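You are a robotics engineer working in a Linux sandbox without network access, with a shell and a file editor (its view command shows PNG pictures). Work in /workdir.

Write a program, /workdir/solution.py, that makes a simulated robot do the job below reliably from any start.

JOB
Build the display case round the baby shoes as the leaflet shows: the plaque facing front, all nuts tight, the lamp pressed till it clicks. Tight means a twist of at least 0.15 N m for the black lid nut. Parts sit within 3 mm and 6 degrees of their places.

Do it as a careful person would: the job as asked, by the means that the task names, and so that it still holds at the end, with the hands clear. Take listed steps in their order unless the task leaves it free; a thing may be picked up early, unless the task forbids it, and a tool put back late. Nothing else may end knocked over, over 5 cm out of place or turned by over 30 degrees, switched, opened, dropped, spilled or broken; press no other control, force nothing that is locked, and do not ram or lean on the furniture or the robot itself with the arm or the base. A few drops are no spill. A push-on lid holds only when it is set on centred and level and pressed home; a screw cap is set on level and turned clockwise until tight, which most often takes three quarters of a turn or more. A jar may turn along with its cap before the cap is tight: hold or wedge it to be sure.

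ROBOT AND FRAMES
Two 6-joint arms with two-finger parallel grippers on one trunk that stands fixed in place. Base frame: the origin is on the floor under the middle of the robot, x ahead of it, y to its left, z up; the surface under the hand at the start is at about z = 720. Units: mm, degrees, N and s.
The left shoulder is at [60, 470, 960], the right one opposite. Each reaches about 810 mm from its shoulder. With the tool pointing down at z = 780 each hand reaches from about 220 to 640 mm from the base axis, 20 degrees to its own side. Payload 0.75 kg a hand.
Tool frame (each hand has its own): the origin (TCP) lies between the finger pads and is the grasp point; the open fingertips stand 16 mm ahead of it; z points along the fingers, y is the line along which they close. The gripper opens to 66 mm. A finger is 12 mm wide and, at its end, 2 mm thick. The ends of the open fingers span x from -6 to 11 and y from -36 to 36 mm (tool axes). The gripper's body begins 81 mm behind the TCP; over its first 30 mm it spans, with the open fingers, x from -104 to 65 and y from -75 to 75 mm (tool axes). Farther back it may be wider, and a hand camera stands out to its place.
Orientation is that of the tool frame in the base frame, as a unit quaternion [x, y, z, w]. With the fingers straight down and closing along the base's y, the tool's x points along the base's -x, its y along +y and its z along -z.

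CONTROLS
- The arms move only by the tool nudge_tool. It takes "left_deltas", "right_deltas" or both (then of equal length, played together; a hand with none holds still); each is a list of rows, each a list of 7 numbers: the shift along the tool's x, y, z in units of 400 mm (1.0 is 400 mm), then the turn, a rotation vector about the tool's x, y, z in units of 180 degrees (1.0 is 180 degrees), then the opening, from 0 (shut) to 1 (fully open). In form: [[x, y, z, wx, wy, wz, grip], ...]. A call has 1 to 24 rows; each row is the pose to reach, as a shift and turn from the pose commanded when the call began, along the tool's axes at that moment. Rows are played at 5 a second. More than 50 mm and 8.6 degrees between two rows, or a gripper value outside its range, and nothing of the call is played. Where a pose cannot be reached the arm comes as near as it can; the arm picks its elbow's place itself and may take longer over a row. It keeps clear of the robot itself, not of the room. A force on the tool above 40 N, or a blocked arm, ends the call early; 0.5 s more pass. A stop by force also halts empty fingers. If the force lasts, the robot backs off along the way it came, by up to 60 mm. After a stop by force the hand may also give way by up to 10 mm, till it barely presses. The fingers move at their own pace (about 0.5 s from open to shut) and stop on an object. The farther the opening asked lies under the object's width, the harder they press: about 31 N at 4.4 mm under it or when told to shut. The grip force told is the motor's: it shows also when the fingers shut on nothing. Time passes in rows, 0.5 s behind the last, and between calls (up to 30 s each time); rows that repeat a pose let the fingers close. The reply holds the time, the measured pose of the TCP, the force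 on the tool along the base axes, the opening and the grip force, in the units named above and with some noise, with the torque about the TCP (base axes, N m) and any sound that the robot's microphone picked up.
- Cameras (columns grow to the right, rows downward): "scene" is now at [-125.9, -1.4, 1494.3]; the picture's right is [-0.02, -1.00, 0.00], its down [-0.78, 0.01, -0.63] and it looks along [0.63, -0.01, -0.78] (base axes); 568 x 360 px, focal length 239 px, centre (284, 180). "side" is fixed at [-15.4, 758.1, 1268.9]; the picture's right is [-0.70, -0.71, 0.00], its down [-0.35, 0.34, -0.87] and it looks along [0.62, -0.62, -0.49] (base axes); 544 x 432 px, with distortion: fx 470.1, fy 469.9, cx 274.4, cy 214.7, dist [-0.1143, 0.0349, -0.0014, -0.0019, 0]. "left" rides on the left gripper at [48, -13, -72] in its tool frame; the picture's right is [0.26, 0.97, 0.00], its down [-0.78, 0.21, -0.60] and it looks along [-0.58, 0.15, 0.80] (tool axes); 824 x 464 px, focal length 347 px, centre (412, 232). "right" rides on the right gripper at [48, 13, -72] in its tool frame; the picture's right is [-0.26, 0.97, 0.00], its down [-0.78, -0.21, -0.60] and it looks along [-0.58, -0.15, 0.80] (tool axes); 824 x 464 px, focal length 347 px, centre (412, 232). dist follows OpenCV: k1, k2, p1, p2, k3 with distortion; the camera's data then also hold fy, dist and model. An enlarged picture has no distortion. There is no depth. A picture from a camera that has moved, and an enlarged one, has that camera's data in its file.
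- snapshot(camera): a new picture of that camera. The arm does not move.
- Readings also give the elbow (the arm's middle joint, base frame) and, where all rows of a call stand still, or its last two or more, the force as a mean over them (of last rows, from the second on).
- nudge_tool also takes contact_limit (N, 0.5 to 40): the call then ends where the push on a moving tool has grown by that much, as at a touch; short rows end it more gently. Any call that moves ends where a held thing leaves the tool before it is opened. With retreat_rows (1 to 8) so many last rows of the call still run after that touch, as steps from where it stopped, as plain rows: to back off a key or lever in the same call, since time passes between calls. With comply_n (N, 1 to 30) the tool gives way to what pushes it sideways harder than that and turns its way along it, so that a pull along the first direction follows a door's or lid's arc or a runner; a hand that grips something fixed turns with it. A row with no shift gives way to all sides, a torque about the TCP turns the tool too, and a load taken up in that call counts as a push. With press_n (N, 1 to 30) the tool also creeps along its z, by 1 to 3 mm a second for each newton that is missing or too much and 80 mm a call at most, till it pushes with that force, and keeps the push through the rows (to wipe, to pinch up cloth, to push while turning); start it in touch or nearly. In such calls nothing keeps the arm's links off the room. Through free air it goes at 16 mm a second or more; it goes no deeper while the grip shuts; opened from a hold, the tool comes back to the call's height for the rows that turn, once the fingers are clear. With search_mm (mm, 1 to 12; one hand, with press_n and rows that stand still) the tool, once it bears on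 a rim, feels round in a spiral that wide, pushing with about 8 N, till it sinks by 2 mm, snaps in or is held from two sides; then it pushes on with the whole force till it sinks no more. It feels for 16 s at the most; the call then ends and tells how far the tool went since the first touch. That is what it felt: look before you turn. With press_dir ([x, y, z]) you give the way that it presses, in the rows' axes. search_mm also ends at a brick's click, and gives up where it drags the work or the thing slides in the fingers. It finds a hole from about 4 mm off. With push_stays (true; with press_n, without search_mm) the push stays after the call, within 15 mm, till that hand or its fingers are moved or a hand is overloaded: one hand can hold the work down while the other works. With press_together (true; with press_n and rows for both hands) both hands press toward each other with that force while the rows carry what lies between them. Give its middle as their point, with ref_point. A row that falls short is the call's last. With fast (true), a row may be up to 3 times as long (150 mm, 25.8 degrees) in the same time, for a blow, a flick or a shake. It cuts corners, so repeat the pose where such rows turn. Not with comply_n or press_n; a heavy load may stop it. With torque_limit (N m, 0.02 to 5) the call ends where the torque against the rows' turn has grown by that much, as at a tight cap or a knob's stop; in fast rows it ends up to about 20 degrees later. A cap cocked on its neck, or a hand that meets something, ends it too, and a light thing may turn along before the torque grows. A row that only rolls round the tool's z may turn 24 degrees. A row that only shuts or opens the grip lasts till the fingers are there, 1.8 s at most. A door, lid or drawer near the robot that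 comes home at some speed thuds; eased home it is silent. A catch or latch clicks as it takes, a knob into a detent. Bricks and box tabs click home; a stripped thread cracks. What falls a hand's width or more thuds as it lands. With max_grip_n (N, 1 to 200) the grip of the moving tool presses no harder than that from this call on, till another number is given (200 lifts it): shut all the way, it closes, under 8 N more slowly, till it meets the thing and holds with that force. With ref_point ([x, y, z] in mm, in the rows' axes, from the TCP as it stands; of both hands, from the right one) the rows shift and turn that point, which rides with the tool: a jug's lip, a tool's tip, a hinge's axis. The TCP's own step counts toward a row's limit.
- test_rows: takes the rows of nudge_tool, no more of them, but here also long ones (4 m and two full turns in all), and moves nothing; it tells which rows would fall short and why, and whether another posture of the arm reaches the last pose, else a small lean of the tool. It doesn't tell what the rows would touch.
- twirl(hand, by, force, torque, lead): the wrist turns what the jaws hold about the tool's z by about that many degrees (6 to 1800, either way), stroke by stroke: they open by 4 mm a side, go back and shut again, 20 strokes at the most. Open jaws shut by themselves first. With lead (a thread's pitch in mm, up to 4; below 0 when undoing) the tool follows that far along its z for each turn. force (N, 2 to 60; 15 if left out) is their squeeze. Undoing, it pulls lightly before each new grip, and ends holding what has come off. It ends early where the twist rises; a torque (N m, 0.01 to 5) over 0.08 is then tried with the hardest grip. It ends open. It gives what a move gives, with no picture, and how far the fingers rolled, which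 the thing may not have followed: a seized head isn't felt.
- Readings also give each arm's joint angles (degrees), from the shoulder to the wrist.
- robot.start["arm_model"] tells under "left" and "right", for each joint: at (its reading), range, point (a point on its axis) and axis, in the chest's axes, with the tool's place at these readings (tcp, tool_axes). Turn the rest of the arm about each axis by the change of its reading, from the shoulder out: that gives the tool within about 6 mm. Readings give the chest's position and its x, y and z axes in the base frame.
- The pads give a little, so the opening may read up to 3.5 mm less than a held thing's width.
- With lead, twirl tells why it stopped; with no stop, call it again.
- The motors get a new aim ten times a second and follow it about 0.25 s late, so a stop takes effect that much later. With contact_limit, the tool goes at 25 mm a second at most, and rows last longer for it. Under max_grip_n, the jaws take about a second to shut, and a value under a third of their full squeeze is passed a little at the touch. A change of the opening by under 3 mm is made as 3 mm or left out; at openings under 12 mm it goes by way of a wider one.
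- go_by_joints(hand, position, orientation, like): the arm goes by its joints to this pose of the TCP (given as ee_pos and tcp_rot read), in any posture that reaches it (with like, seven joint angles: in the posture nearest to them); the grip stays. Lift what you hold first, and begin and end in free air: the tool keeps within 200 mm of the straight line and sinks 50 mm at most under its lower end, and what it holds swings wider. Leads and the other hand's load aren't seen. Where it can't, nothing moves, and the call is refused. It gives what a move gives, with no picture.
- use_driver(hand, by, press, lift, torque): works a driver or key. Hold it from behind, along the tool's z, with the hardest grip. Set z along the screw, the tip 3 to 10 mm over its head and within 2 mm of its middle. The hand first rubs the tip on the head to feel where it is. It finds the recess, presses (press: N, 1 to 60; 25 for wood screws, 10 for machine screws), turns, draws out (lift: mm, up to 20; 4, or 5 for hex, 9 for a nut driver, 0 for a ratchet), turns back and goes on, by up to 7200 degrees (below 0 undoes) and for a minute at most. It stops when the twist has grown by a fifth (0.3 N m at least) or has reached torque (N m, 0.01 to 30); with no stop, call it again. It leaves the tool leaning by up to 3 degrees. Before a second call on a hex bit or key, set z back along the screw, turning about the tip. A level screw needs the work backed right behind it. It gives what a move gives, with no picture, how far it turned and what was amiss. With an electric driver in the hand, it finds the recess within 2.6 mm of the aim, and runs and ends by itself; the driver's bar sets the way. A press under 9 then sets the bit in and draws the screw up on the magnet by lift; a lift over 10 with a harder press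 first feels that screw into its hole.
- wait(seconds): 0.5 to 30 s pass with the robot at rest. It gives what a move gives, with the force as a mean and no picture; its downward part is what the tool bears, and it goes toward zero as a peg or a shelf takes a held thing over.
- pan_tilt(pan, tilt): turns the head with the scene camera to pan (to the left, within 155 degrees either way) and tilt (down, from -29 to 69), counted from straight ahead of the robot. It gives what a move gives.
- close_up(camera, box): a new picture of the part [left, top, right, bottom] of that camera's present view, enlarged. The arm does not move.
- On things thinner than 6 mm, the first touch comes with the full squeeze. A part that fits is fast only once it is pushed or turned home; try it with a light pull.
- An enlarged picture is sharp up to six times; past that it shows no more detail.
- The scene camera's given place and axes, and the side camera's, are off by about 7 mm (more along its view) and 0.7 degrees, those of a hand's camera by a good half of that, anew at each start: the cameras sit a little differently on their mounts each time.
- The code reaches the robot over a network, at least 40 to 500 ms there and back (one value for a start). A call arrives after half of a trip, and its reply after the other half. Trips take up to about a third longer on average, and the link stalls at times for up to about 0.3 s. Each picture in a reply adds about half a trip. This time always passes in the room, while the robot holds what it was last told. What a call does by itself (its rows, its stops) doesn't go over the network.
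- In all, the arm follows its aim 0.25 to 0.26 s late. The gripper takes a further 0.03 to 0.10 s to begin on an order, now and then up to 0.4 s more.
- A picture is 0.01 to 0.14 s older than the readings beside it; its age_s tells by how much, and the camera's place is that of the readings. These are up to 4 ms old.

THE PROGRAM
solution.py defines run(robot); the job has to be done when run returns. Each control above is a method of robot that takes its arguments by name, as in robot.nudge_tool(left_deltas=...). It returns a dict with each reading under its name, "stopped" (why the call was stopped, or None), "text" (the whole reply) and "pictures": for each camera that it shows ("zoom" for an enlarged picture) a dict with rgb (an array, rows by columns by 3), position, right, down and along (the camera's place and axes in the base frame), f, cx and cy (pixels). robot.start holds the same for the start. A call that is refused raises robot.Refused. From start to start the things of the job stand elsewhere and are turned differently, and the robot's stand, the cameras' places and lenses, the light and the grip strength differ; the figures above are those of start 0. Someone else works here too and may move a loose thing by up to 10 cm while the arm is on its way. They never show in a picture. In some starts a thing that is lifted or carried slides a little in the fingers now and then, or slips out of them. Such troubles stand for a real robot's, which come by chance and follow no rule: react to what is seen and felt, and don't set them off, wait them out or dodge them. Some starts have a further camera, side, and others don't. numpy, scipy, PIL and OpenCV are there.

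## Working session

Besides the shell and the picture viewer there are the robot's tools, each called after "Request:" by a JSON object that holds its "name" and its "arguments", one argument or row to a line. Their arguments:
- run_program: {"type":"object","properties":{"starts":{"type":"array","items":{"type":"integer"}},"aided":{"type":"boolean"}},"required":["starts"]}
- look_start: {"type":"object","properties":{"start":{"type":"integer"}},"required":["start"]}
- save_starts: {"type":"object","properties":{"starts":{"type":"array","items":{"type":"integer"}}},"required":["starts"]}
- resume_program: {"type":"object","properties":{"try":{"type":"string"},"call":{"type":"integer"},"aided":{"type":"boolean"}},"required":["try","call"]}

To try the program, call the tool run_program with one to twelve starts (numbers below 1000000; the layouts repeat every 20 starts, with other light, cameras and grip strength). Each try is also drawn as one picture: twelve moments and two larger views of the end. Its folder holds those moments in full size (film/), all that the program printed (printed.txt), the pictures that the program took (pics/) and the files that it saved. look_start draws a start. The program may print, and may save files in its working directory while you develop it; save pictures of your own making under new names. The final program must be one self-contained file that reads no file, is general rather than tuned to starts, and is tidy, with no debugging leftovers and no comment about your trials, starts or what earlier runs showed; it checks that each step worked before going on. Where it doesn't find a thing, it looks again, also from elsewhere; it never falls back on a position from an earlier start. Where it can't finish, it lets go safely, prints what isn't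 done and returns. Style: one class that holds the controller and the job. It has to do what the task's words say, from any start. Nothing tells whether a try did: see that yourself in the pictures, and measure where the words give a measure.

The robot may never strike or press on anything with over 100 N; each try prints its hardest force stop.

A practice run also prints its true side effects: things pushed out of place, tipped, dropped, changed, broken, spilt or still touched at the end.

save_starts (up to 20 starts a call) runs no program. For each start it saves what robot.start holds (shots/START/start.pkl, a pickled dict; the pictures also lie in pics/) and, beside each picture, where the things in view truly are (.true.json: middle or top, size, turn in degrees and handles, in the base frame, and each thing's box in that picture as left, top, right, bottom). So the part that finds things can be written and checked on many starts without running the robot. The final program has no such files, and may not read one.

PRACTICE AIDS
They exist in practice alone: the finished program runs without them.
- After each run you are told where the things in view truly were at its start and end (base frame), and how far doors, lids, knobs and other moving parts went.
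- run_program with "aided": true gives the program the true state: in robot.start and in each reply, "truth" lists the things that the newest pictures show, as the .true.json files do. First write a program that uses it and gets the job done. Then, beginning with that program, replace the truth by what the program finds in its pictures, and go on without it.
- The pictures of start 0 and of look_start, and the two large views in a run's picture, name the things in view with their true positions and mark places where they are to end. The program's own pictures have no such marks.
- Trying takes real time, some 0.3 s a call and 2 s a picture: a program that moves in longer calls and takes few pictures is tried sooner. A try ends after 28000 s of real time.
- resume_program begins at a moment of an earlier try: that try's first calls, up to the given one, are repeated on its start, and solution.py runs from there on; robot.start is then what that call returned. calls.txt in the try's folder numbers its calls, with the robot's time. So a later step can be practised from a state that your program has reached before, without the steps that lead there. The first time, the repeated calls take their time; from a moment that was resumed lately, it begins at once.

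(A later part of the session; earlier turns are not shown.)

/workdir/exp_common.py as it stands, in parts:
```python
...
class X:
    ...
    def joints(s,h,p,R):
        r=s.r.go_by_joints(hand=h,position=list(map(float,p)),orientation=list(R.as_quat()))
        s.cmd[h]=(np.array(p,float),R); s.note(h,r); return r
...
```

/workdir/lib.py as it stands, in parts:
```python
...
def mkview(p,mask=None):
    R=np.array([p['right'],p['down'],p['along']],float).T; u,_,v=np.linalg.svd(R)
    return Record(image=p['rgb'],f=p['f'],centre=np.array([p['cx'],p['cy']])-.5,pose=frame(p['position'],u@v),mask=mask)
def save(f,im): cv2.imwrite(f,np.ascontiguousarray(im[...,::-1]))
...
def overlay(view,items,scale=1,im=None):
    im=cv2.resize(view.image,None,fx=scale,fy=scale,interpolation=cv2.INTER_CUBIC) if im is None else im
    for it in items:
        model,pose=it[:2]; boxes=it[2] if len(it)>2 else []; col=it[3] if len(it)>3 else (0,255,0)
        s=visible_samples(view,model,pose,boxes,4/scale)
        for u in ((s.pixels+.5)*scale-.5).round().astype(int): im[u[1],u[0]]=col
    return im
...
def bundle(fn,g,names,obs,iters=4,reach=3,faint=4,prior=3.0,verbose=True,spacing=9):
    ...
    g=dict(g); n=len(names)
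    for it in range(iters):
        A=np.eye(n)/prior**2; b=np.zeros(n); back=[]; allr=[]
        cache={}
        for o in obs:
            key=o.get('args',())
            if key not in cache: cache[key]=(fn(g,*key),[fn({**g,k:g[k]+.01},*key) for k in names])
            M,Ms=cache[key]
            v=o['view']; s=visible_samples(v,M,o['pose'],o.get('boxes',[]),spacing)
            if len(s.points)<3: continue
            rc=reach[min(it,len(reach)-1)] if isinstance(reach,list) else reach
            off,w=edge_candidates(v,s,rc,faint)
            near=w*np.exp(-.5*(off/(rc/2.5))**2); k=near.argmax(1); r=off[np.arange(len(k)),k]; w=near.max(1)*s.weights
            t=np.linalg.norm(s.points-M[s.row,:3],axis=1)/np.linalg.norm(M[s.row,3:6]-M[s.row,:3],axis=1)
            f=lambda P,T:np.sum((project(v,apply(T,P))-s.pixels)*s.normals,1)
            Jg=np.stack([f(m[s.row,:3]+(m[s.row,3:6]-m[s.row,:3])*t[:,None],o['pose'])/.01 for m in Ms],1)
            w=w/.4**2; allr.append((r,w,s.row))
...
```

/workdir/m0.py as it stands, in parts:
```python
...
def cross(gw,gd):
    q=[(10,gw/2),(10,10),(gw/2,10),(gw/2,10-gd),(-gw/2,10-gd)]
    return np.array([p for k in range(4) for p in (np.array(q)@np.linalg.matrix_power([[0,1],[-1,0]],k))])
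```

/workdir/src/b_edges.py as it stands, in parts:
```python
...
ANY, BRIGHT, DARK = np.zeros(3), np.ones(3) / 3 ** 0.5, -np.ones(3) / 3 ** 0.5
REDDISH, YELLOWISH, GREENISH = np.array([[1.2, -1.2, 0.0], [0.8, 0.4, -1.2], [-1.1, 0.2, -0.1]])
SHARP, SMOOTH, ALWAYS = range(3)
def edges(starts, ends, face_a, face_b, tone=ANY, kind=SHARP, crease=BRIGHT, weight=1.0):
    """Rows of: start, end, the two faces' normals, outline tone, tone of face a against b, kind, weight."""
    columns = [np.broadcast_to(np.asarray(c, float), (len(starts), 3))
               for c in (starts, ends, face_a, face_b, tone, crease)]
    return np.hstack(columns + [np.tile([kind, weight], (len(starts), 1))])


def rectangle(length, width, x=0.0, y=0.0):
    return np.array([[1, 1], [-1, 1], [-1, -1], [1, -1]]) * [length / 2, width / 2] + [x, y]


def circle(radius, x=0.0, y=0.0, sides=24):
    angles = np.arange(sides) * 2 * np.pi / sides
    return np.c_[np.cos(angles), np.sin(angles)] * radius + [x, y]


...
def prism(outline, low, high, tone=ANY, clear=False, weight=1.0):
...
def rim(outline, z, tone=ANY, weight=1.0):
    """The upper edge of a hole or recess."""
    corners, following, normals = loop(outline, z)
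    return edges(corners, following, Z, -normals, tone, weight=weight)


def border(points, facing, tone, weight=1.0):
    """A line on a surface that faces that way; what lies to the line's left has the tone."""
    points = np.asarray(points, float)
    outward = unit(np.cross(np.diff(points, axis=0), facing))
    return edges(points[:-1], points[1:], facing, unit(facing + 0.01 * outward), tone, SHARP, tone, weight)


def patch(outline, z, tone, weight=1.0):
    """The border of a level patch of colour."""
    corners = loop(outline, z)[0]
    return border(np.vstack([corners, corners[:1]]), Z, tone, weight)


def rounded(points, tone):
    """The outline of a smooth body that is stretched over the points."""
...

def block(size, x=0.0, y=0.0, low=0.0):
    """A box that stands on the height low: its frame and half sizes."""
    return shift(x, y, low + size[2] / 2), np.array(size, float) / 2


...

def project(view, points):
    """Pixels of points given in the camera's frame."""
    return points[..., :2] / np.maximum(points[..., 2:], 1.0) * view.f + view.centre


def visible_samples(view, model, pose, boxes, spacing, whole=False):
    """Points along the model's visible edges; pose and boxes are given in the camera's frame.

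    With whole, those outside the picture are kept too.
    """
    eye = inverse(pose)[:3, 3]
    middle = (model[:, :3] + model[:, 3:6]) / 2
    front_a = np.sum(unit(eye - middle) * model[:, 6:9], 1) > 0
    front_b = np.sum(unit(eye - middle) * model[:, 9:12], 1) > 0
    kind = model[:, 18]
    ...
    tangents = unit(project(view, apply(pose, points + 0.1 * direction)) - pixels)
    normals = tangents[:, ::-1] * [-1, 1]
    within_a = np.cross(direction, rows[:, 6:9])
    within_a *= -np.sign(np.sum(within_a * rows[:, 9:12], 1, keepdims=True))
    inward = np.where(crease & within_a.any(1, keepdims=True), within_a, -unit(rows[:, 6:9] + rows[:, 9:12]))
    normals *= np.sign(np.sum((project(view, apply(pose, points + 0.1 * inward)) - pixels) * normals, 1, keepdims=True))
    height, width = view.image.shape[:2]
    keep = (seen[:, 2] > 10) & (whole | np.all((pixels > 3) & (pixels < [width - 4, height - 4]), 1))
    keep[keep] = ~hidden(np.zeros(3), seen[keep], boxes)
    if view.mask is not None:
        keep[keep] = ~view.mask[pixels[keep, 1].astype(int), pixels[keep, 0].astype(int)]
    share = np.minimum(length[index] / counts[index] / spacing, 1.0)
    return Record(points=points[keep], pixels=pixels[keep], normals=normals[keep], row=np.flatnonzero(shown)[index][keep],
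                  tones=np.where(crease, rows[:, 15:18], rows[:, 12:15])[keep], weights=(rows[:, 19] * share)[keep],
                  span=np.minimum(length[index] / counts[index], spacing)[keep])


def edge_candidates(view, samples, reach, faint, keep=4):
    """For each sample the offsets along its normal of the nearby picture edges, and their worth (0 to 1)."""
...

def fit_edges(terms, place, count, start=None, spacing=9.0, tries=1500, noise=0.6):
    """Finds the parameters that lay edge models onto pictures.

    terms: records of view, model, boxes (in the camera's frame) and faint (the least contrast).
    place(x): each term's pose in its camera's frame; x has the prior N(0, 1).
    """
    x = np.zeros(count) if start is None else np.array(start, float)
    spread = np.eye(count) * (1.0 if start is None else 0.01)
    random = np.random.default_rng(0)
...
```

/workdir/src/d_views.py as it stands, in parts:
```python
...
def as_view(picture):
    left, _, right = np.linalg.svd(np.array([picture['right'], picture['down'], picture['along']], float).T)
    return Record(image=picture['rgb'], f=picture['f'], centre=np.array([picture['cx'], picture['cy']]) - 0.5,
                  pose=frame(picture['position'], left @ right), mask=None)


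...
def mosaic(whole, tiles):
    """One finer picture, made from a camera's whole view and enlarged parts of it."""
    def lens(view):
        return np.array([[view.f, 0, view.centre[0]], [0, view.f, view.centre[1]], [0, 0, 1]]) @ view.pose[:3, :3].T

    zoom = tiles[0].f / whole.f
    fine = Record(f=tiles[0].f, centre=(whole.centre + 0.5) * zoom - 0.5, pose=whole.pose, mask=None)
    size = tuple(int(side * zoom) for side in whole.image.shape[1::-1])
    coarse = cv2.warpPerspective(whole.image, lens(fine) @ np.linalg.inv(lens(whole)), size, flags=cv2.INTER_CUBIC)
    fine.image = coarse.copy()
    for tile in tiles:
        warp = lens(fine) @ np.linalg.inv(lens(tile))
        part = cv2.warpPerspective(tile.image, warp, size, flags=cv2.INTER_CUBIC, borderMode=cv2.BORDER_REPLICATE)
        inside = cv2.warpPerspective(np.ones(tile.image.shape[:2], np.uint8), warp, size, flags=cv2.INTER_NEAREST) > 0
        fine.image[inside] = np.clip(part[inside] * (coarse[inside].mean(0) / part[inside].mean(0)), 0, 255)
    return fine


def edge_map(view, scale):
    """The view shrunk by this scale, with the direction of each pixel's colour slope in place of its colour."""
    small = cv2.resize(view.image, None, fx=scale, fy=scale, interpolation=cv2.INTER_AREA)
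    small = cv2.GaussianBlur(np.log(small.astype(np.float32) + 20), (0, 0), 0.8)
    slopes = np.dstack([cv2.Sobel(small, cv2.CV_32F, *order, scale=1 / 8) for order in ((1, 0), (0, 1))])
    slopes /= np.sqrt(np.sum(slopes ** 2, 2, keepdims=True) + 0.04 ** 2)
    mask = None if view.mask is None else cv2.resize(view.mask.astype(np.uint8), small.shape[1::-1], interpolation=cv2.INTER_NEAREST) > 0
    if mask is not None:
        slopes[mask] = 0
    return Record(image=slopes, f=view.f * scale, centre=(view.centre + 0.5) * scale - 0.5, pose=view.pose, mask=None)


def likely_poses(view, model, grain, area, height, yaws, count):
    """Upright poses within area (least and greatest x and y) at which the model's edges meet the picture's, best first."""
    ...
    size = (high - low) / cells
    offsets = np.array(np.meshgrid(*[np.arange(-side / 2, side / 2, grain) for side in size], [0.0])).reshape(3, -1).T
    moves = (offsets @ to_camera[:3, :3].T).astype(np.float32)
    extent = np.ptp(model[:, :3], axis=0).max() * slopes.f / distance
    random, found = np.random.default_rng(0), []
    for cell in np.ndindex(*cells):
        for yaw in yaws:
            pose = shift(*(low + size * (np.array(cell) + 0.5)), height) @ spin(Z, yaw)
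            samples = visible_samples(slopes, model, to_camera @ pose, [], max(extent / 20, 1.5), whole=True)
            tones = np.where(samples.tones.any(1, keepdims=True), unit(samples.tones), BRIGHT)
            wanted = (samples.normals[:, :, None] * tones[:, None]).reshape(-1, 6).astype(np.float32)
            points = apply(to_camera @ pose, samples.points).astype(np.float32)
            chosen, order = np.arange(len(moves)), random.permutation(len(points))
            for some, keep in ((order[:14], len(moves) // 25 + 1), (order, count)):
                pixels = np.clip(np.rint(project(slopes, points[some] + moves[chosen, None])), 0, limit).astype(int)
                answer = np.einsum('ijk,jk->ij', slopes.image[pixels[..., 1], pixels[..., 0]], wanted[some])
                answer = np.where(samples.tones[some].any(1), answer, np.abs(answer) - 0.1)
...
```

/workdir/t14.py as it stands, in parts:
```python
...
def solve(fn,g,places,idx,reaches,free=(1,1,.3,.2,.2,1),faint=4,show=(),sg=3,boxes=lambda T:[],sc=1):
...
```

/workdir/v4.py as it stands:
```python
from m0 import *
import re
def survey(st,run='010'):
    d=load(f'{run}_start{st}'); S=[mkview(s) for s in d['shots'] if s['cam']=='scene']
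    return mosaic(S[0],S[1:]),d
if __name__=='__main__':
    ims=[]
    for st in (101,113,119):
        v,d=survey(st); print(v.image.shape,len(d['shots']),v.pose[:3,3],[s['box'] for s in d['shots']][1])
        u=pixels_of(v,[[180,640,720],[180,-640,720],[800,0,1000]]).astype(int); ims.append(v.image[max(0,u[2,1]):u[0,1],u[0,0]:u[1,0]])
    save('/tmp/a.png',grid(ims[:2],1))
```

View /tmp/a.png

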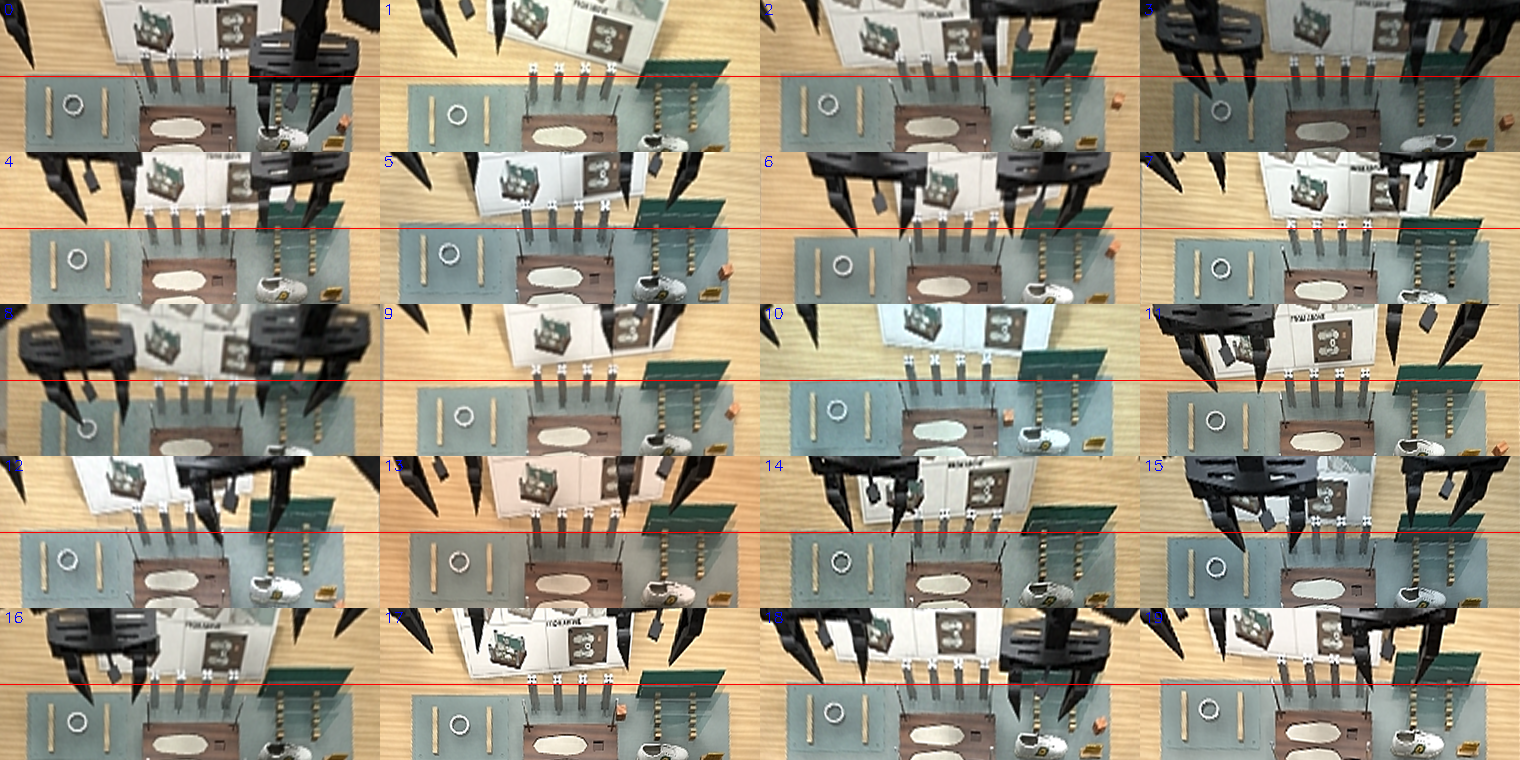

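View /tmp/b.png

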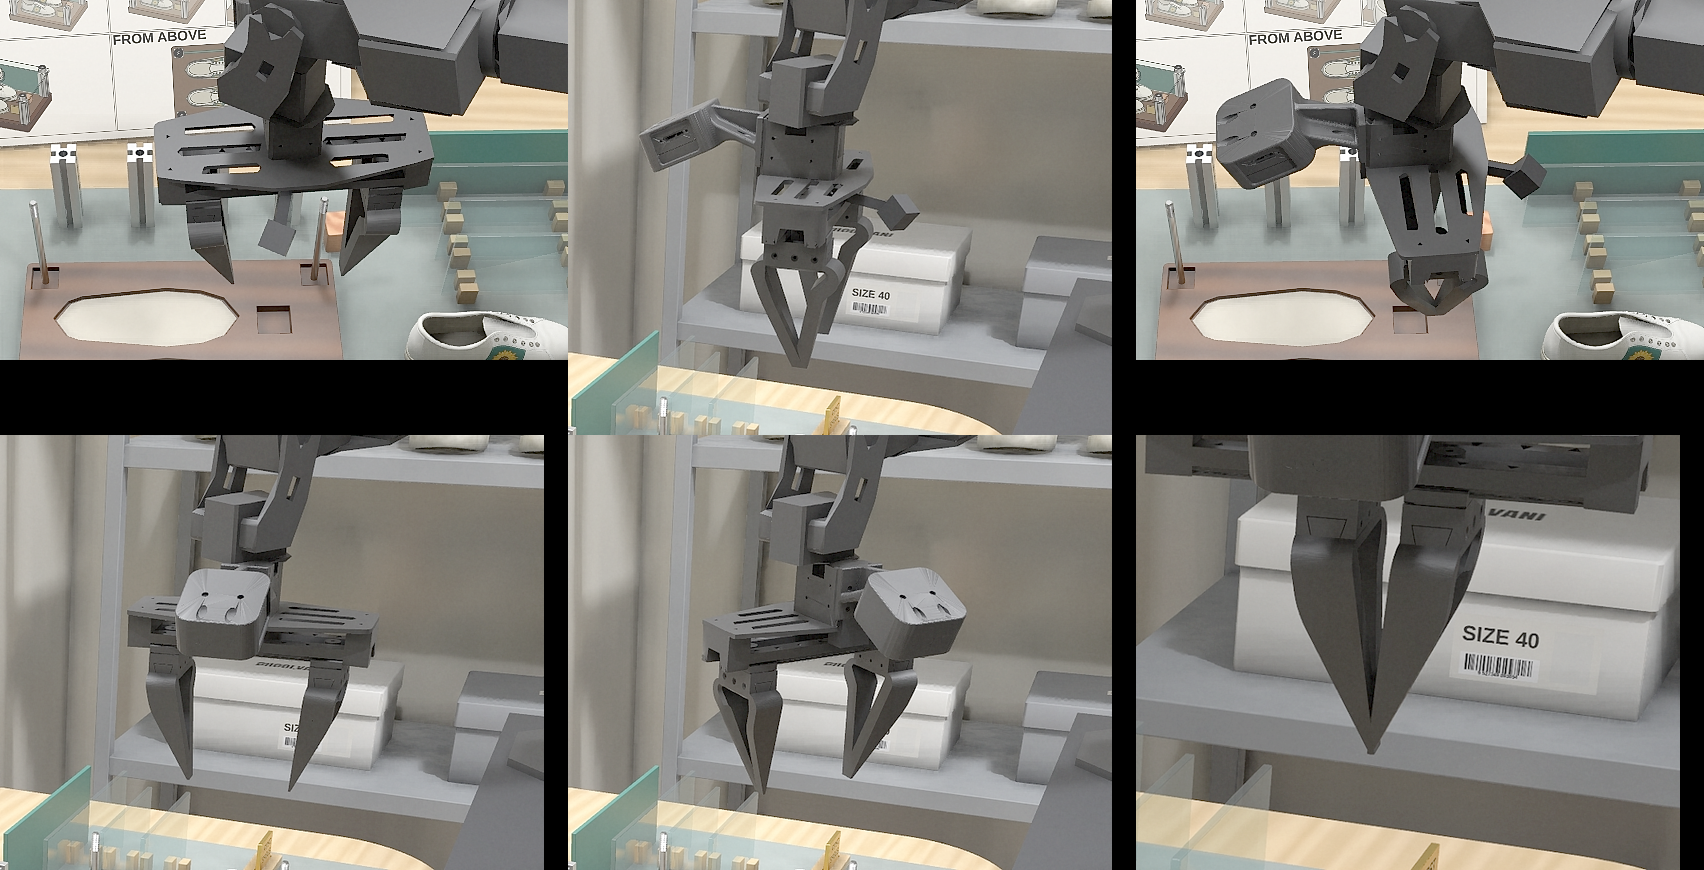

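```bash
cd /workdir && mkdir -p old && cp -r src old/src0 && cat > src/a_geom.py <<'E'
"""Builds the display case round the baby shoes.

Every part, arm joint and camera is a node of one tree of frames. A Kalman filter corrects these frames
whenever a thing's edge model is fitted to a picture, and the last millimetres are found by touch.
"""
import itertools
from types import SimpleNamespace as Record

import cv2
import numpy as np
from scipy.spatial import ConvexHull
from scipy.spatial.transform import Rotation

X, Y, Z = np.eye(3)
DEG = np.pi / 180


# ---------------------------------------------------------------- frames

def frame(position=(0, 0, 0), turn=None):
    """A 4x4 pose from a position and a rotation matrix or rotation vector."""
    pose = np.eye(4)
    pose[:3, 3] = position
    if turn is not None:
        turn = np.asarray(turn, float)
        pose[:3, :3] = turn if turn.ndim == 2 else cv2.Rodrigues(turn)[0]
    return pose


def shift(x=0.0, y=0.0, z=0.0):
    return frame((x, y, z))


def spin(axis, degrees):
    return frame(turn=np.asarray(axis) * degrees * DEG)


def inverse(pose):
    back = pose[:3, :3].T
    return frame(-back @ pose[:3, 3], back)


def apply(pose, points):
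    return np.asarray(points, float) @ pose[:3, :3].T + pose[:3, 3]


def nudged(pose, step):
    """The pose shifted by step[:3] (mm) and turned by step[3:] (degrees) in its own axes."""
    return pose @ frame(step[:3], np.asarray(step[3:]) * DEG)


def step_between(a, b):
    """The step with which nudged() leads from pose a to pose b."""
    change = inverse(a) @ b
    return np.r_[change[:3, 3], Rotation.from_matrix(change[:3, :3]).as_rotvec() / DEG]


def carried_over(pose):
    """The matrix that turns a small step of this pose into the same motion of the frame it is given in."""
    (x, y, z), turn = pose[:3, 3] * DEG, pose[:3, :3]
    rates = np.zeros((6, 6))
    rates[:3, :3] = rates[3:, 3:] = turn
    rates[:3, 3:] = np.array([[0, -z, y], [z, 0, -x], [-y, x, 0]]) @ turn
    return rates


def unit(vector):
    vector = np.asarray(vector, float)
    return vector / np.maximum(np.linalg.norm(vector, axis=-1, keepdims=True), 1e-9)


def angle_between(a, b):
    return np.arccos(np.clip(unit(a) @ unit(b), -1, 1)) / DEG


def yaw_of(pose):
    return np.arctan2(pose[1, 0] - pose[0, 1], pose[0, 0] + pose[1, 1]) / DEG


def node(parent, pose, **more):
    """A frame in the tree: pose is given in the parent's frame, and a joint may turn the frame on from there."""
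    return Record(parent=parent, pose=pose, turn=np.eye(4), slot=None, **more)


def where(item):
    return np.eye(4) if item is None else where(item.parent) @ item.pose @ item.turn


def chain(item):
    """The nodes from the root to this one, each with its pose before its joint."""
    if item is None:
        return []
    above = chain(item.parent)
    return above + [(item, above[-1][1] @ item.parent.turn @ item.pose if above else item.pose)]


# ---------------------------------------------------------------- solids

NOTHING = np.zeros((0, 8, 3))


def wedge(foot, head):
    """The eight corners of a solid between two level rectangles, each given as (x, x, y, y, z)."""
    return np.array([[[x, y, level[4]] for level in (foot, head) for y in level[2:4] for x in level[:2]]], float)


def block(size, x=0.0, y=0.0, low=0.0):
    """A box that stands on the height low."""
    plan = (x - size[0] / 2, x + size[0] / 2, y - size[1] / 2, y + size[1] / 2)
    return wedge(plan + (low,), plan + (low + size[2],))


def face_normals(solids):
    faces = np.array([[0, 2, 6, 4], [0, 1, 5, 4], [0, 1, 3, 2], [1, 3, 7, 5], [2, 3, 7, 6], [4, 5, 7, 6]])
    corners = solids[:, faces]
    return unit(np.cross(corners[:, :, 2] - corners[:, :, 0], corners[:, :, 3] - corners[:, :, 1]))


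def clearance(some, others, most=15.0):
    """The least gap between two sets of solids (below 0 where they overlap), or most if it is wider."""
    apart = np.maximum(some.min(1)[:, None] - others.max(1), others.min(1) - some.max(1)[:, None]).max(2)
    first, second = np.nonzero(apart < most)
    if len(first) == 0:
        return most
    a, b = face_normals(some)[first], face_normals(others)[second]
    skew = unit(np.cross(a[:, :, None], b[:, None, :3]).reshape(len(a), -1, 3))
    axes = np.concatenate([a, b, skew], 1).transpose(0, 2, 1)
    along_a, along_b = some[first] @ axes, others[second] @ axes
    gaps = np.maximum(along_a.min(1) - along_b.max(1), along_b.min(1) - along_a.max(1))
    return min(most, np.where(np.linalg.norm(axes, axis=1) > 0.5, gaps, -np.inf).max(1).min())


def hidden(points, solids):
    """Which points the solids hide from an eye at the origin."""
    if len(solids) == 0 or len(points) == 0:
        return np.zeros(len(points), bool)
    normals = face_normals(solids)
    extents = solids @ normals.transpose(0, 2, 1)
    along = (points - 0.8 * unit(points)) @ normals.reshape(-1, 3).T
    along = np.where(np.abs(along) < 1e-9, 1e-9, along).reshape(len(points), -1, 6)
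    first, second = extents.min(1) / along, extents.max(1) / along
    enter, leave = np.minimum(first, second).max(2), np.maximum(first, second).min(2)
    return np.any((enter < leave) & (enter < 1) & (enter > 0), 1)
E
python3 - <<'E'
s=open('/workdir/src/b_edges.py').read()
i=s.index('def block(size'); j=s.index('def project(view')
s=s[:i]+s[j:]
s=s.replace('''def visible_samples(view, model, pose, boxes, spacing, whole=False):
    """Points along the model's visible edges; pose and boxes are given in the camera's frame.''','''def visible_samples(view, model, pose, solids, spacing, whole=False):
    """Points along the model's visible edges; its pose and the solids are given in the camera's frame.''')
s=s.replace('''    keep[keep] = ~hidden(np.zeros(3), seen[keep], boxes)
    if view.mask is not None:
        keep[keep] = ~view.mask[pixels[keep, 1].astype(int), pixels[keep, 0].astype(int)]
''','''    keep[keep] = ~hidden(seen[keep], solids)
''')
i=s.index('def fit_edges(')
s=s[:i]+'''def fit_edges(view, model, start, doubt, solids, faint, tries=1500):
    """Lays an edge model onto a picture. start is its expected pose in the camera's frame, doubt that pose's covariance.

    Returns the step from start, its covariance, and how much of the model's visible edges lies on edges of the picture.
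    """
    root, random = np.linalg.cholesky(doubt), np.random.default_rng(0)
    x, spread = np.zeros(6), np.eye(6)
    fit = Record(step=np.zeros(6), doubt=doubt, pose=start, match=0.0, support=0.0, shown=0.0)
    size = np.ptp(model[:, :3], axis=0).max() * view.f / max(np.linalg.norm(start[:3, 3]), 100)
    for _ in range(6):
        samples = visible_samples(view, model, fit.pose, solids, np.clip(size / 14, 4, 12))
        if len(samples.points) < 4:
            break
        seen, weights = apply(fit.pose, samples.points), samples.weights
        across = np.c_[samples.normals, -np.sum(samples.normals * seen[:, :2], 1) / seen[:, 2]] * view.f / seen[:, 2:]
        across = across @ fit.pose[:3, :3]
        slopes = np.c_[across @ fit.pose[:3, :3].T @ start[:3, :3], np.cross(samples.points, across) * DEG] @ root
        sigma = np.sqrt(np.percentile(np.sum(slopes @ spread * slopes, 1), 75))
        reach = float(np.clip(np.ceil(2.5 * sigma), 4, 90))
        offsets, worth = edge_candidates(view, samples, reach, faint, 4 if reach < 20 else 8)

        def agreement(steps, width, some=slice(None)):
            gaps = ((steps @ slopes[some].T)[..., None] - offsets[some]).astype(np.float32)
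            return worth[some] * np.exp(gaps ** 2 * np.float32(-0.5 / width ** 2))

        def merit(steps, width, some=slice(None)):
            near = agreement(steps, width, some).max(-1)
            return near @ weights[some] * (weights.sum() / weights[some].sum()) - 0.5 * np.sum((x + steps) ** 2, -1)

        def settle(step, width, last):
            while True:
                for _ in range(3):
                    near = agreement(step, width)
                    near = near / (near.sum(1, keepdims=True) + 0.15) * weights[:, None] / width ** 2
                    information = slopes.T * near.sum(1) @ slopes + np.eye(6)
                    step = np.linalg.solve(information, slopes.T @ np.sum(near * offsets, 1) - x)
                if width <= last:
                    return step, information
                width = max(last, width * 0.6)

        last, seeds = max(0.7, reach / 20), np.zeros((1, 6))
        if reach > 5:
            draws = random.multivariate_normal(np.zeros(6), spread, tries)
            some = random.permutation(len(slopes))[:100]
            seeds = np.vstack([seeds, draws[np.argsort(-merit(draws, reach / 7, some))[:6]]])
        step, information = max((settle(seed, max(reach / 6, 1.2), last) for seed in seeds), key=lambda s: merit(s[0], last * 1.3))
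        x, left = x + step, np.linalg.inv(information)
        support = agreement(step, 1.0).max(1) @ weights
        fit = Record(step=root @ x, doubt=root @ left @ root.T, pose=nudged(start, root @ x), surprise=x @ x,
                     match=support / weights.sum(), support=support, shown=weights.sum())
        if reach <= 5 and np.percentile(np.abs(slopes @ step), 90) < 1.0:
            break
        spread = spread / 12 + left if reach > 14 else left
    return fit
'''
open('/workdir/src/b_edges.py','w').write(s)

s=open('/workdir/src/d_views.py').read()
s=s.replace(",\n                  pose=frame(picture['position'], left @ right), mask=None)",",\n                  pose=frame(picture['position'], left @ right))")
s=s.replace(", pose=whole.pose, mask=None)",", pose=whole.pose)")
i=s.index("    mask = None if view.mask"); j=s.index("    return Record(image=slopes")
s=s[:i]+s[j:]
s=s.replace("pose=view.pose, mask=None)","pose=view.pose)").replace("to_camera @ pose, [], max","to_camera @ pose, NOTHING, max")
open('/workdir/src/d_views.py','w').write(s)
E
cat > src/c_arm.py <<'E'


# ---------------------------------------------------------------- arm and gripper

UPPER_ARM, FOREARM, WRIST_TO_TCP, REACH = np.array([60.0, 0.0, 300.0]), 300.0, 199.7, 594.0
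LINKS = [shift(), shift(), frame(UPPER_ARM), shift(z=200), shift(z=FOREARM - 200), shift(z=70), shift(z=WRIST_TO_TCP - 70)]
JOINT_AXES = [Z, Y, Y, Z, Y, Z]
JOINT_RANGES = np.array([[-170, 170], [-100, 67], [25, 165], [-165, 165], [12, 121], [-168, 168]])
# How far each joint's seat, and last the tool's, may lie from its drawing (mm and degrees).
SEAT_ERRORS = np.array([[12, 12, 6, 0.4, 0.4, 2.5], [1, 1, 1, 0.2, 1.2, 0.2], [0.6, 0.6, 1, 0.2, 1.2, 0.2],
                        [0.7, 0.7, 0.7, 0.2, 0.3, 3.0], [0.7, 0.7, 0.7, 0.2, 2.5, 0.2], [0.7, 0.7, 0.5, 0.2, 0.2, 3.5],
                        [0.6, 0.6, 0.6, 0.3, 0.3, 0.3]])
# What is left of the tool's error beyond these, and changes from one posture to the next.
POSTURE_ERROR = np.array([0.7, 0.7, 0.7, 0.2, 0.2, 0.2])
# How far friction lets each joint trail its aim (degrees).
FRICTION_BAND = np.array([0.24, 0.65, 0.42, 0.13, 0.08, 0.24])
DOWN, OPEN = spin(Y, 180), 66.0
PAD = np.array([3.5, 0.0, 11.0])
HAND_BODY = np.vstack([wedge((-33, 33, -76, 76, -112), (-33, 33, -76, 76, -80)),
                       wedge((-106, 0, -26, 26, -172), (-106, 0, -26, 26, -100)),
                       wedge((-35, 35, -32, 32, -235), (-35, 35, -32, 32, -112))])


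def forward(shoulder, joints):
    """The tool's pose, as the arm reads it, at these joint angles (degrees)."""
    pose = frame(shoulder)
    for link, axis, angle in zip(LINKS, JOINT_AXES, joints):
        pose = pose @ link @ spin(axis, angle)
    return pose @ LINKS[6]


def wrist_of(pose):
    return pose[..., :3, 3] - pose[..., :3, 2] * WRIST_TO_TCP


def backward(shoulder, pose):
    """The joint angles, elbow up, for one tool pose or many; beyond reach the arm is stretched towards it."""
    x, y, z = (wrist_of(pose) - shoulder).T
    upper, crank = np.linalg.norm(UPPER_ARM), np.arctan2(UPPER_ARM[0], UPPER_ARM[2])
    bend = np.arccos(np.clip((x * x + y * y + z * z - upper ** 2 - FOREARM ** 2) / (2 * upper * FOREARM), -1, 1))
    heading = np.arctan2(y, x)
    lean = np.arctan2(np.hypot(x, y), z) - np.arctan2(FOREARM * np.sin(bend), upper + FOREARM * np.cos(bend))
    forearm = Rotation.from_euler('ZY', np.array([heading, lean + bend]).T).as_matrix()
    rest = np.swapaxes(forearm, -1, -2) @ pose[..., :3, :3]
    return np.array([heading, lean - crank, bend + crank, np.arctan2(rest[..., 1, 2], rest[..., 0, 2]),
                     np.arccos(np.clip(rest[..., 2, 2], -1, 1)), np.arctan2(rest[..., 2, 1], -rest[..., 2, 0])]).T / DEG


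def sag(joints):
    """How far the arm's weight bends each joint (degrees)."""
    upper, fore, twist, wrist = np.array([joints[1] + 11.3, joints[1] + joints[2], joints[3], joints[4]]) * DEG
    hand = np.sin(fore) * np.cos(wrist) + np.cos(fore) * np.sin(wrist) * np.cos(twist)
    beyond_elbow = np.sin(fore) + 0.3 * hand
    return np.array([0, 0.65 * (np.sin(upper) + beyond_elbow), 0.63 * beyond_elbow, 0, 0.23 * hand, 0])


def hand_solids(gap, side):
    """The gripper at this opening, in the tool's frame; side is where its camera sits along y."""
    inner, middle = gap / 2, 13 * side
    finger = np.vstack([wedge((-22, 22, inner + 3, inner + 26, -40), (-2.5, 10, inner, inner + 2, 16.3)),
                        wedge((-30, 30, inner + 4, inner + 27, -80), (-29, 29, inner + 3, inner + 26, -40))])
    camera = wedge((33, 69, middle - 13, middle + 13, -98), (43, 69, middle - 13, middle + 13, -67))
    return np.vstack([finger, finger * [1, -1, 1], camera, HAND_BODY])


def finger_edges(gap):
    """The fingers' outline as the hand's camera sees it."""
    rows = []
    for side in (1, -1):
        corners = np.array([[7.5, 0.04, 16.1], [-1.04, -0.11, 16.1], [9.1, 0.32, 16.1], [20.43, 24.84, -40], [-20.88, 5.37, -40]])
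        near, far, outer, outer_root, far_root = (corners + [0, gap / 2, 0]) * [1, side, 1]
        for start, end, first, last, facing in ((outer, outer_root, 0.03, 0.7, side), (far, far_root, 0.03, 0.9, -side),
                                                (near, far, 0.1, 0.9, -side)):
            rows.append(edges([start + (end - start) * first], [start + (end - start) * last], facing * Y, facing * Y, DARK, ALWAYS, DARK))
    return np.vstack(rows)
E
cat > src/e_parts.py <<'E'


# ---------------------------------------------------------------- the kit

TABLE, MAT_HEIGHT, BASE_HEIGHT, MAT_SIZE = 720.0, 10.0, 20.0, np.array([291.0, 829.5])
RODS = [(70, -105), (70, 105), (-70, -105), (-70, 105)]
ROD_TOP, POST_TOP, LID_THICKNESS, RING_TOP = 92.0, 76.0, 5.0, 17.0
MIRROR = np.array([1, -1, 1])


def kind(name, model, solids, period, grain=2.5, **more):
    """A kind of thing. Its frame lies in the middle of its foot, and it looks the same after a turn by period.

    stand is what it is delivered in, raised its foot's height over the mat there, and faint the least contrast of its edges.
    holds are the points where the pads may take it, turns the directions of the hand round it, width what they then span.
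    """
    usual = dict(stand=None, stand_solids=NOTHING, raised=0.0, faint=4.0, clear=False, good=0.45, turns=(0, 180), steepest=55)
    return Record(name=name, model=model, solids=np.vstack(solids), period=period, grain=grain, **{**usual, **more})


def base_kind():
    side = np.array([[0, -45.0], [17.1, -33.6], [24.1, -16.2], [27.05, 10.9], [20.1, 75.6], [15.6, 86.2], [0, 96.7]])
    sole = np.vstack([side, side[-2:0:-1] * [-1, 1]])
    model = [prism(rectangle(170, 240), -BASE_HEIGHT, 0, REDDISH)[:8], rim(sole + [32, 0], 0, DARK), rim(sole - [32, 0], 0, DARK),
             rim(rectangle(25.6, 25.6, 28, -71), 0), rim(rectangle(5.2, 41.2, -36, -71), 0, BRIGHT)]
    for x, y in RODS:
        model += [rim(rectangle(21.2, 21.2, x, y), 0), prism(circle(2.7, x, y), 5, 76)[48:], prism(circle(3, x, y), 79, 90)[48:]]
    solids = [block((170, 240, BASE_HEIGHT), low=-BASE_HEIGHT)] + [block((4, 4, ROD_TOP), x, y) for x, y in RODS]
    return kind('base', np.vstack(model), solids, 360, 6.0, raised=BASE_HEIGHT)


def shoe_kind():
    skin = np.array([[-64, 0, 10], [-62, 11, 12], [-51, 18.5, 13], [-23, 19.3, 9], [25.7, 23.8, 11], [41, 22.1, 12],
                     [53.5, 17.2, 13], [62.3, 8.8, 16], [65.1, 0, 16.5], [-63.1, 0, 45.5], [-59.7, 8.2, 45.2], [-50, 15, 39.4],
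                     [-24.7, 15.8, 37.4], [-8.5, 14.3, 40.7], [39, 18.5, 23.6], [54.3, 10.8, 23.6]])
    collar = np.array([[-14.8, 0, 44.6], [-11.9, 10.1, 43.3], [-23.1, 12.8, 37.8], [-36.1, 13.2, 35.4], [-49.1, 11.2, 40.5],
                       [-56.9, 6, 44.4], [-59.5, 0, 45]])
    badge = np.array([[-15.5, 19.1, 12.9], [9, 21.6, 13.6], [14.3, 20.7, 25.6], [16.8, 15.1, 33.1], [-7, 14.7, 41.2],
                      [-14.1, 19.7, 20.5], [-15.5, 19.1, 12.9]])
    outward = unit([0, 1, 0.3])
    model = [rounded(np.vstack([skin, skin[skin[:, 1] > 0] * MIRROR]), BRIGHT),
             border(np.vstack([collar, (collar * MIRROR)[-2::-1]]), Z, DARK),
             border(badge[::-1], outward, DARK), border(badge * MIRROR, outward * MIRROR, DARK)]
    solids = [block((128, 45, 23)), wedge((-64, 40, -21, 21, 23), (-63, -5, -14, 14, 45))]
    return kind('shoe', np.vstack(model), solids, 360, 4.0, holds=[(x, 0, 14) for x in (0, -15, 15, -30)], width=43.0, good=0.35)


def post_kind():
    quarter = np.array([(10, 2.75), (10, 10), (2.75, 10), (2.75, 5.8), (-2.75, 5.8)])
    outline = np.vstack([quarter @ np.linalg.matrix_power([[0, 1], [-1, 0]], k) for k in range(4)])
    model = [prism(outline, 0, 81)[:20], rim(circle(3.6, sides=12), 81, BRIGHT), prism(rectangle(20, 20), 0, 81)[4:]]
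    for out in (X, Y, -X, -Y):
        for across in (2.75, -2.75):
            ends = 10 * out + across * np.cross(Z, out) + np.outer([0, 81], Z)
            model.append(border(ends[::int(np.sign(across))], out, DARK))
    return kind('post', np.vstack(model), [block((20, 20, 81))], 90, 2.0, holds=[(0, 0, 55), (0, 0, 70)],
                turns=range(0, 360, 45), width=20.0)


def pane_kind(name, length, tone):
    clear = not tone.any()
    blocks = [(x, y) for y in (-6, 6) for x in (-45, 45)]
    rack = np.vstack([prism(rectangle(13, 8, x, y), 0, 17, YELLOWISH)[:4] for x, y in blocks])
    holds = [(x, 0, 57) for x in (0, -20, 20, -40, 40) if abs(x) < length / 4]
    return kind(name, prism(rectangle(length, 4), 0, 75, tone, clear), [block((length, 4, 75))], 180, 3.0 if clear else 5.0,
                stand=rack if clear else None, stand_solids=np.vstack([block((13, 8, 17), x, y) for x, y in blocks]),
                faint=2.0 if clear else 4.0, clear=clear, good=0.3 if clear else 0.45, holds=holds, width=4.0)


def lid_kind():
    ring = [prism(circle(23.9, sides=32), LID_THICKNESS, RING_TOP, BRIGHT, weight=2.0)[:32],
            rim(circle(19.4, sides=32), RING_TOP, BRIGHT, 2.0)]
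    plate = [prism(rectangle(170, 240), 0, LID_THICKNESS, ANY, True)[:8]]
    holes = [patch(circle(4.2, x, y, 12), z, ANY) for x, y in RODS for z in (0, LID_THICKNESS)]
    return kind('lid', np.vstack(ring + plate + holes), [block((170, 240, LID_THICKNESS)), block((40, 40, RING_TOP))], 180, 2.0,
                faint=2.0, clear=True, good=0.3, raised=12.0, mark=np.vstack(ring), holds=[(0, 0, 12.5)], turns=range(0, 360, 15),
                width=47.8, steepest=35)


BASE, SHOE, POST, LID = base_kind(), shoe_kind(), post_kind(), lid_kind()
MAT = kind('mat', patch(rectangle(*MAT_SIZE), 0, -YELLOWISH), [block((*MAT_SIZE, MAT_HEIGHT), low=-MAT_HEIGHT)], 180, good=0.3)
SHORT_PANE, LONG_PANE = pane_kind('short pane', 127, ANY), pane_kind('long pane', 197, ANY)
PANEL = pane_kind('green panel', 197, GREENISH)
PLAQUE = kind('plaque', prism(rectangle(40, 4), 0, 32, YELLOWISH), [block((40, 4, 32))], 360, 2.0,
              stand=prism(rectangle(54, 24), 0, 8, YELLOWISH)[:8], stand_solids=block((54, 24, 8)), holds=[(0, 0, 21)], width=4.0)
CUBE = kind('cube', prism(rectangle(24, 24), 0, 24, REDDISH), [block((24, 24, 24))], 90, holds=[(0, 0, 17)],
            turns=range(0, 360, 90), width=24.0)
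NUT = kind('nut', np.vstack([prism(circle(10.6), 0, 11, DARK), rim(circle(3.2, sides=12), 11, BRIGHT)]), [block((19, 19, 11))], 0,
           holds=[(0, 0, 7.5)], turns=range(0, 360, 15), width=21.2)
LAMP = kind('lamp', np.vstack([prism(circle(19.1), 0, 21, BRIGHT), patch(circle(6, sides=12), 23.3, DARK, 2.0)]),
            [block((34, 34, 23.3))], 0, 3.0, holds=[(0, 0, 15)], turns=range(0, 360, 15), width=38.2)
E
sed -i 's/,mask=mask)/)/' lib.py; python3 - <<'E'
s=open('/workdir/lib.py').read()
s=s.replace("boxes=it[2] if len(it)>2 else []","boxes=it[2] if len(it)>2 and len(it[2]) else NOTHING").replace("o.get('boxes',[])","o.get('boxes',NOTHING)")
open('/workdir/lib.py','w').write(s)
E
cat > x.py <<'E'
from v4 import *
import time
for st in (101,102,103,107,109,112,113,114,116,119):
    v,d=survey(st); t=time.time()
    P=likely_poses(v,BASE.model,BASE.grain,[(250,-300),(700,300)],750,np.arange(0,360,6),1); t1=time.time()
    T=inverse(v.pose)@P[0]; J=carried_over(inverse(T))
    S=J@np.diag(np.array([7,7,10,.7,.7,.7])**2)@J.T+np.diag(np.array([8,8,.3,.1,.1,4])**2)
    f=fit_edges(v,BASE.model,T,S,NOTHING,4)
    print(st,round(t1-t,2),round(time.time()-t1,2),f.match,f.support,f.step)
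E
python3 x.py
```

```text
101 0.56 0.04 0.8690372203077799 206.5351176544437 [ 1.57 -2.5  -6.89 -0.34  0.79  0.3 ]
102 0.56 0.03 0.8600490567722504 198.35405776067617 [-11.22  -2.47   8.5   -0.14   0.4   -0.14]
103 0.55 0.03 0.8593449428533394 189.70809685335772 [-9.59 -3.05  6.63 -0.1  -0.29 -0.26]
107 0.57 0.03 0.8557725320707221 205.5355312544216 [-10.62  -0.3   12.38  -0.03  -0.29   0.11]
109 0.56 0.03 0.8576268701257301 203.66902283535646 [-7.38 -0.57  8.14  0.24 -0.29 -0.33]
112 0.58 0.03 0.8590825319245095 188.14278604694198 [-1.4  -3.1  -4.81 -0.62  0.16 -0.25]
113 0.58 0.03 0.861883063998299 196.11933123696195 [-6.97  3.78  0.41 -0.01  0.36  6.5 ]
114 0.61 0.03 0.8693634882815564 198.48850004390067 [-7.42 -2.27 -0.84 -0.3   0.3   5.85]
116 0.55 0.03 0.8445536768030735 194.16836945385936 [-7.73 -0.21  1.73  1.02  0.17  6.36]
119 0.55 0.03 0.8733780799480677 193.21133581680428 [-17.34   2.41  17.15  -0.16  -0.59  -0.68]
```

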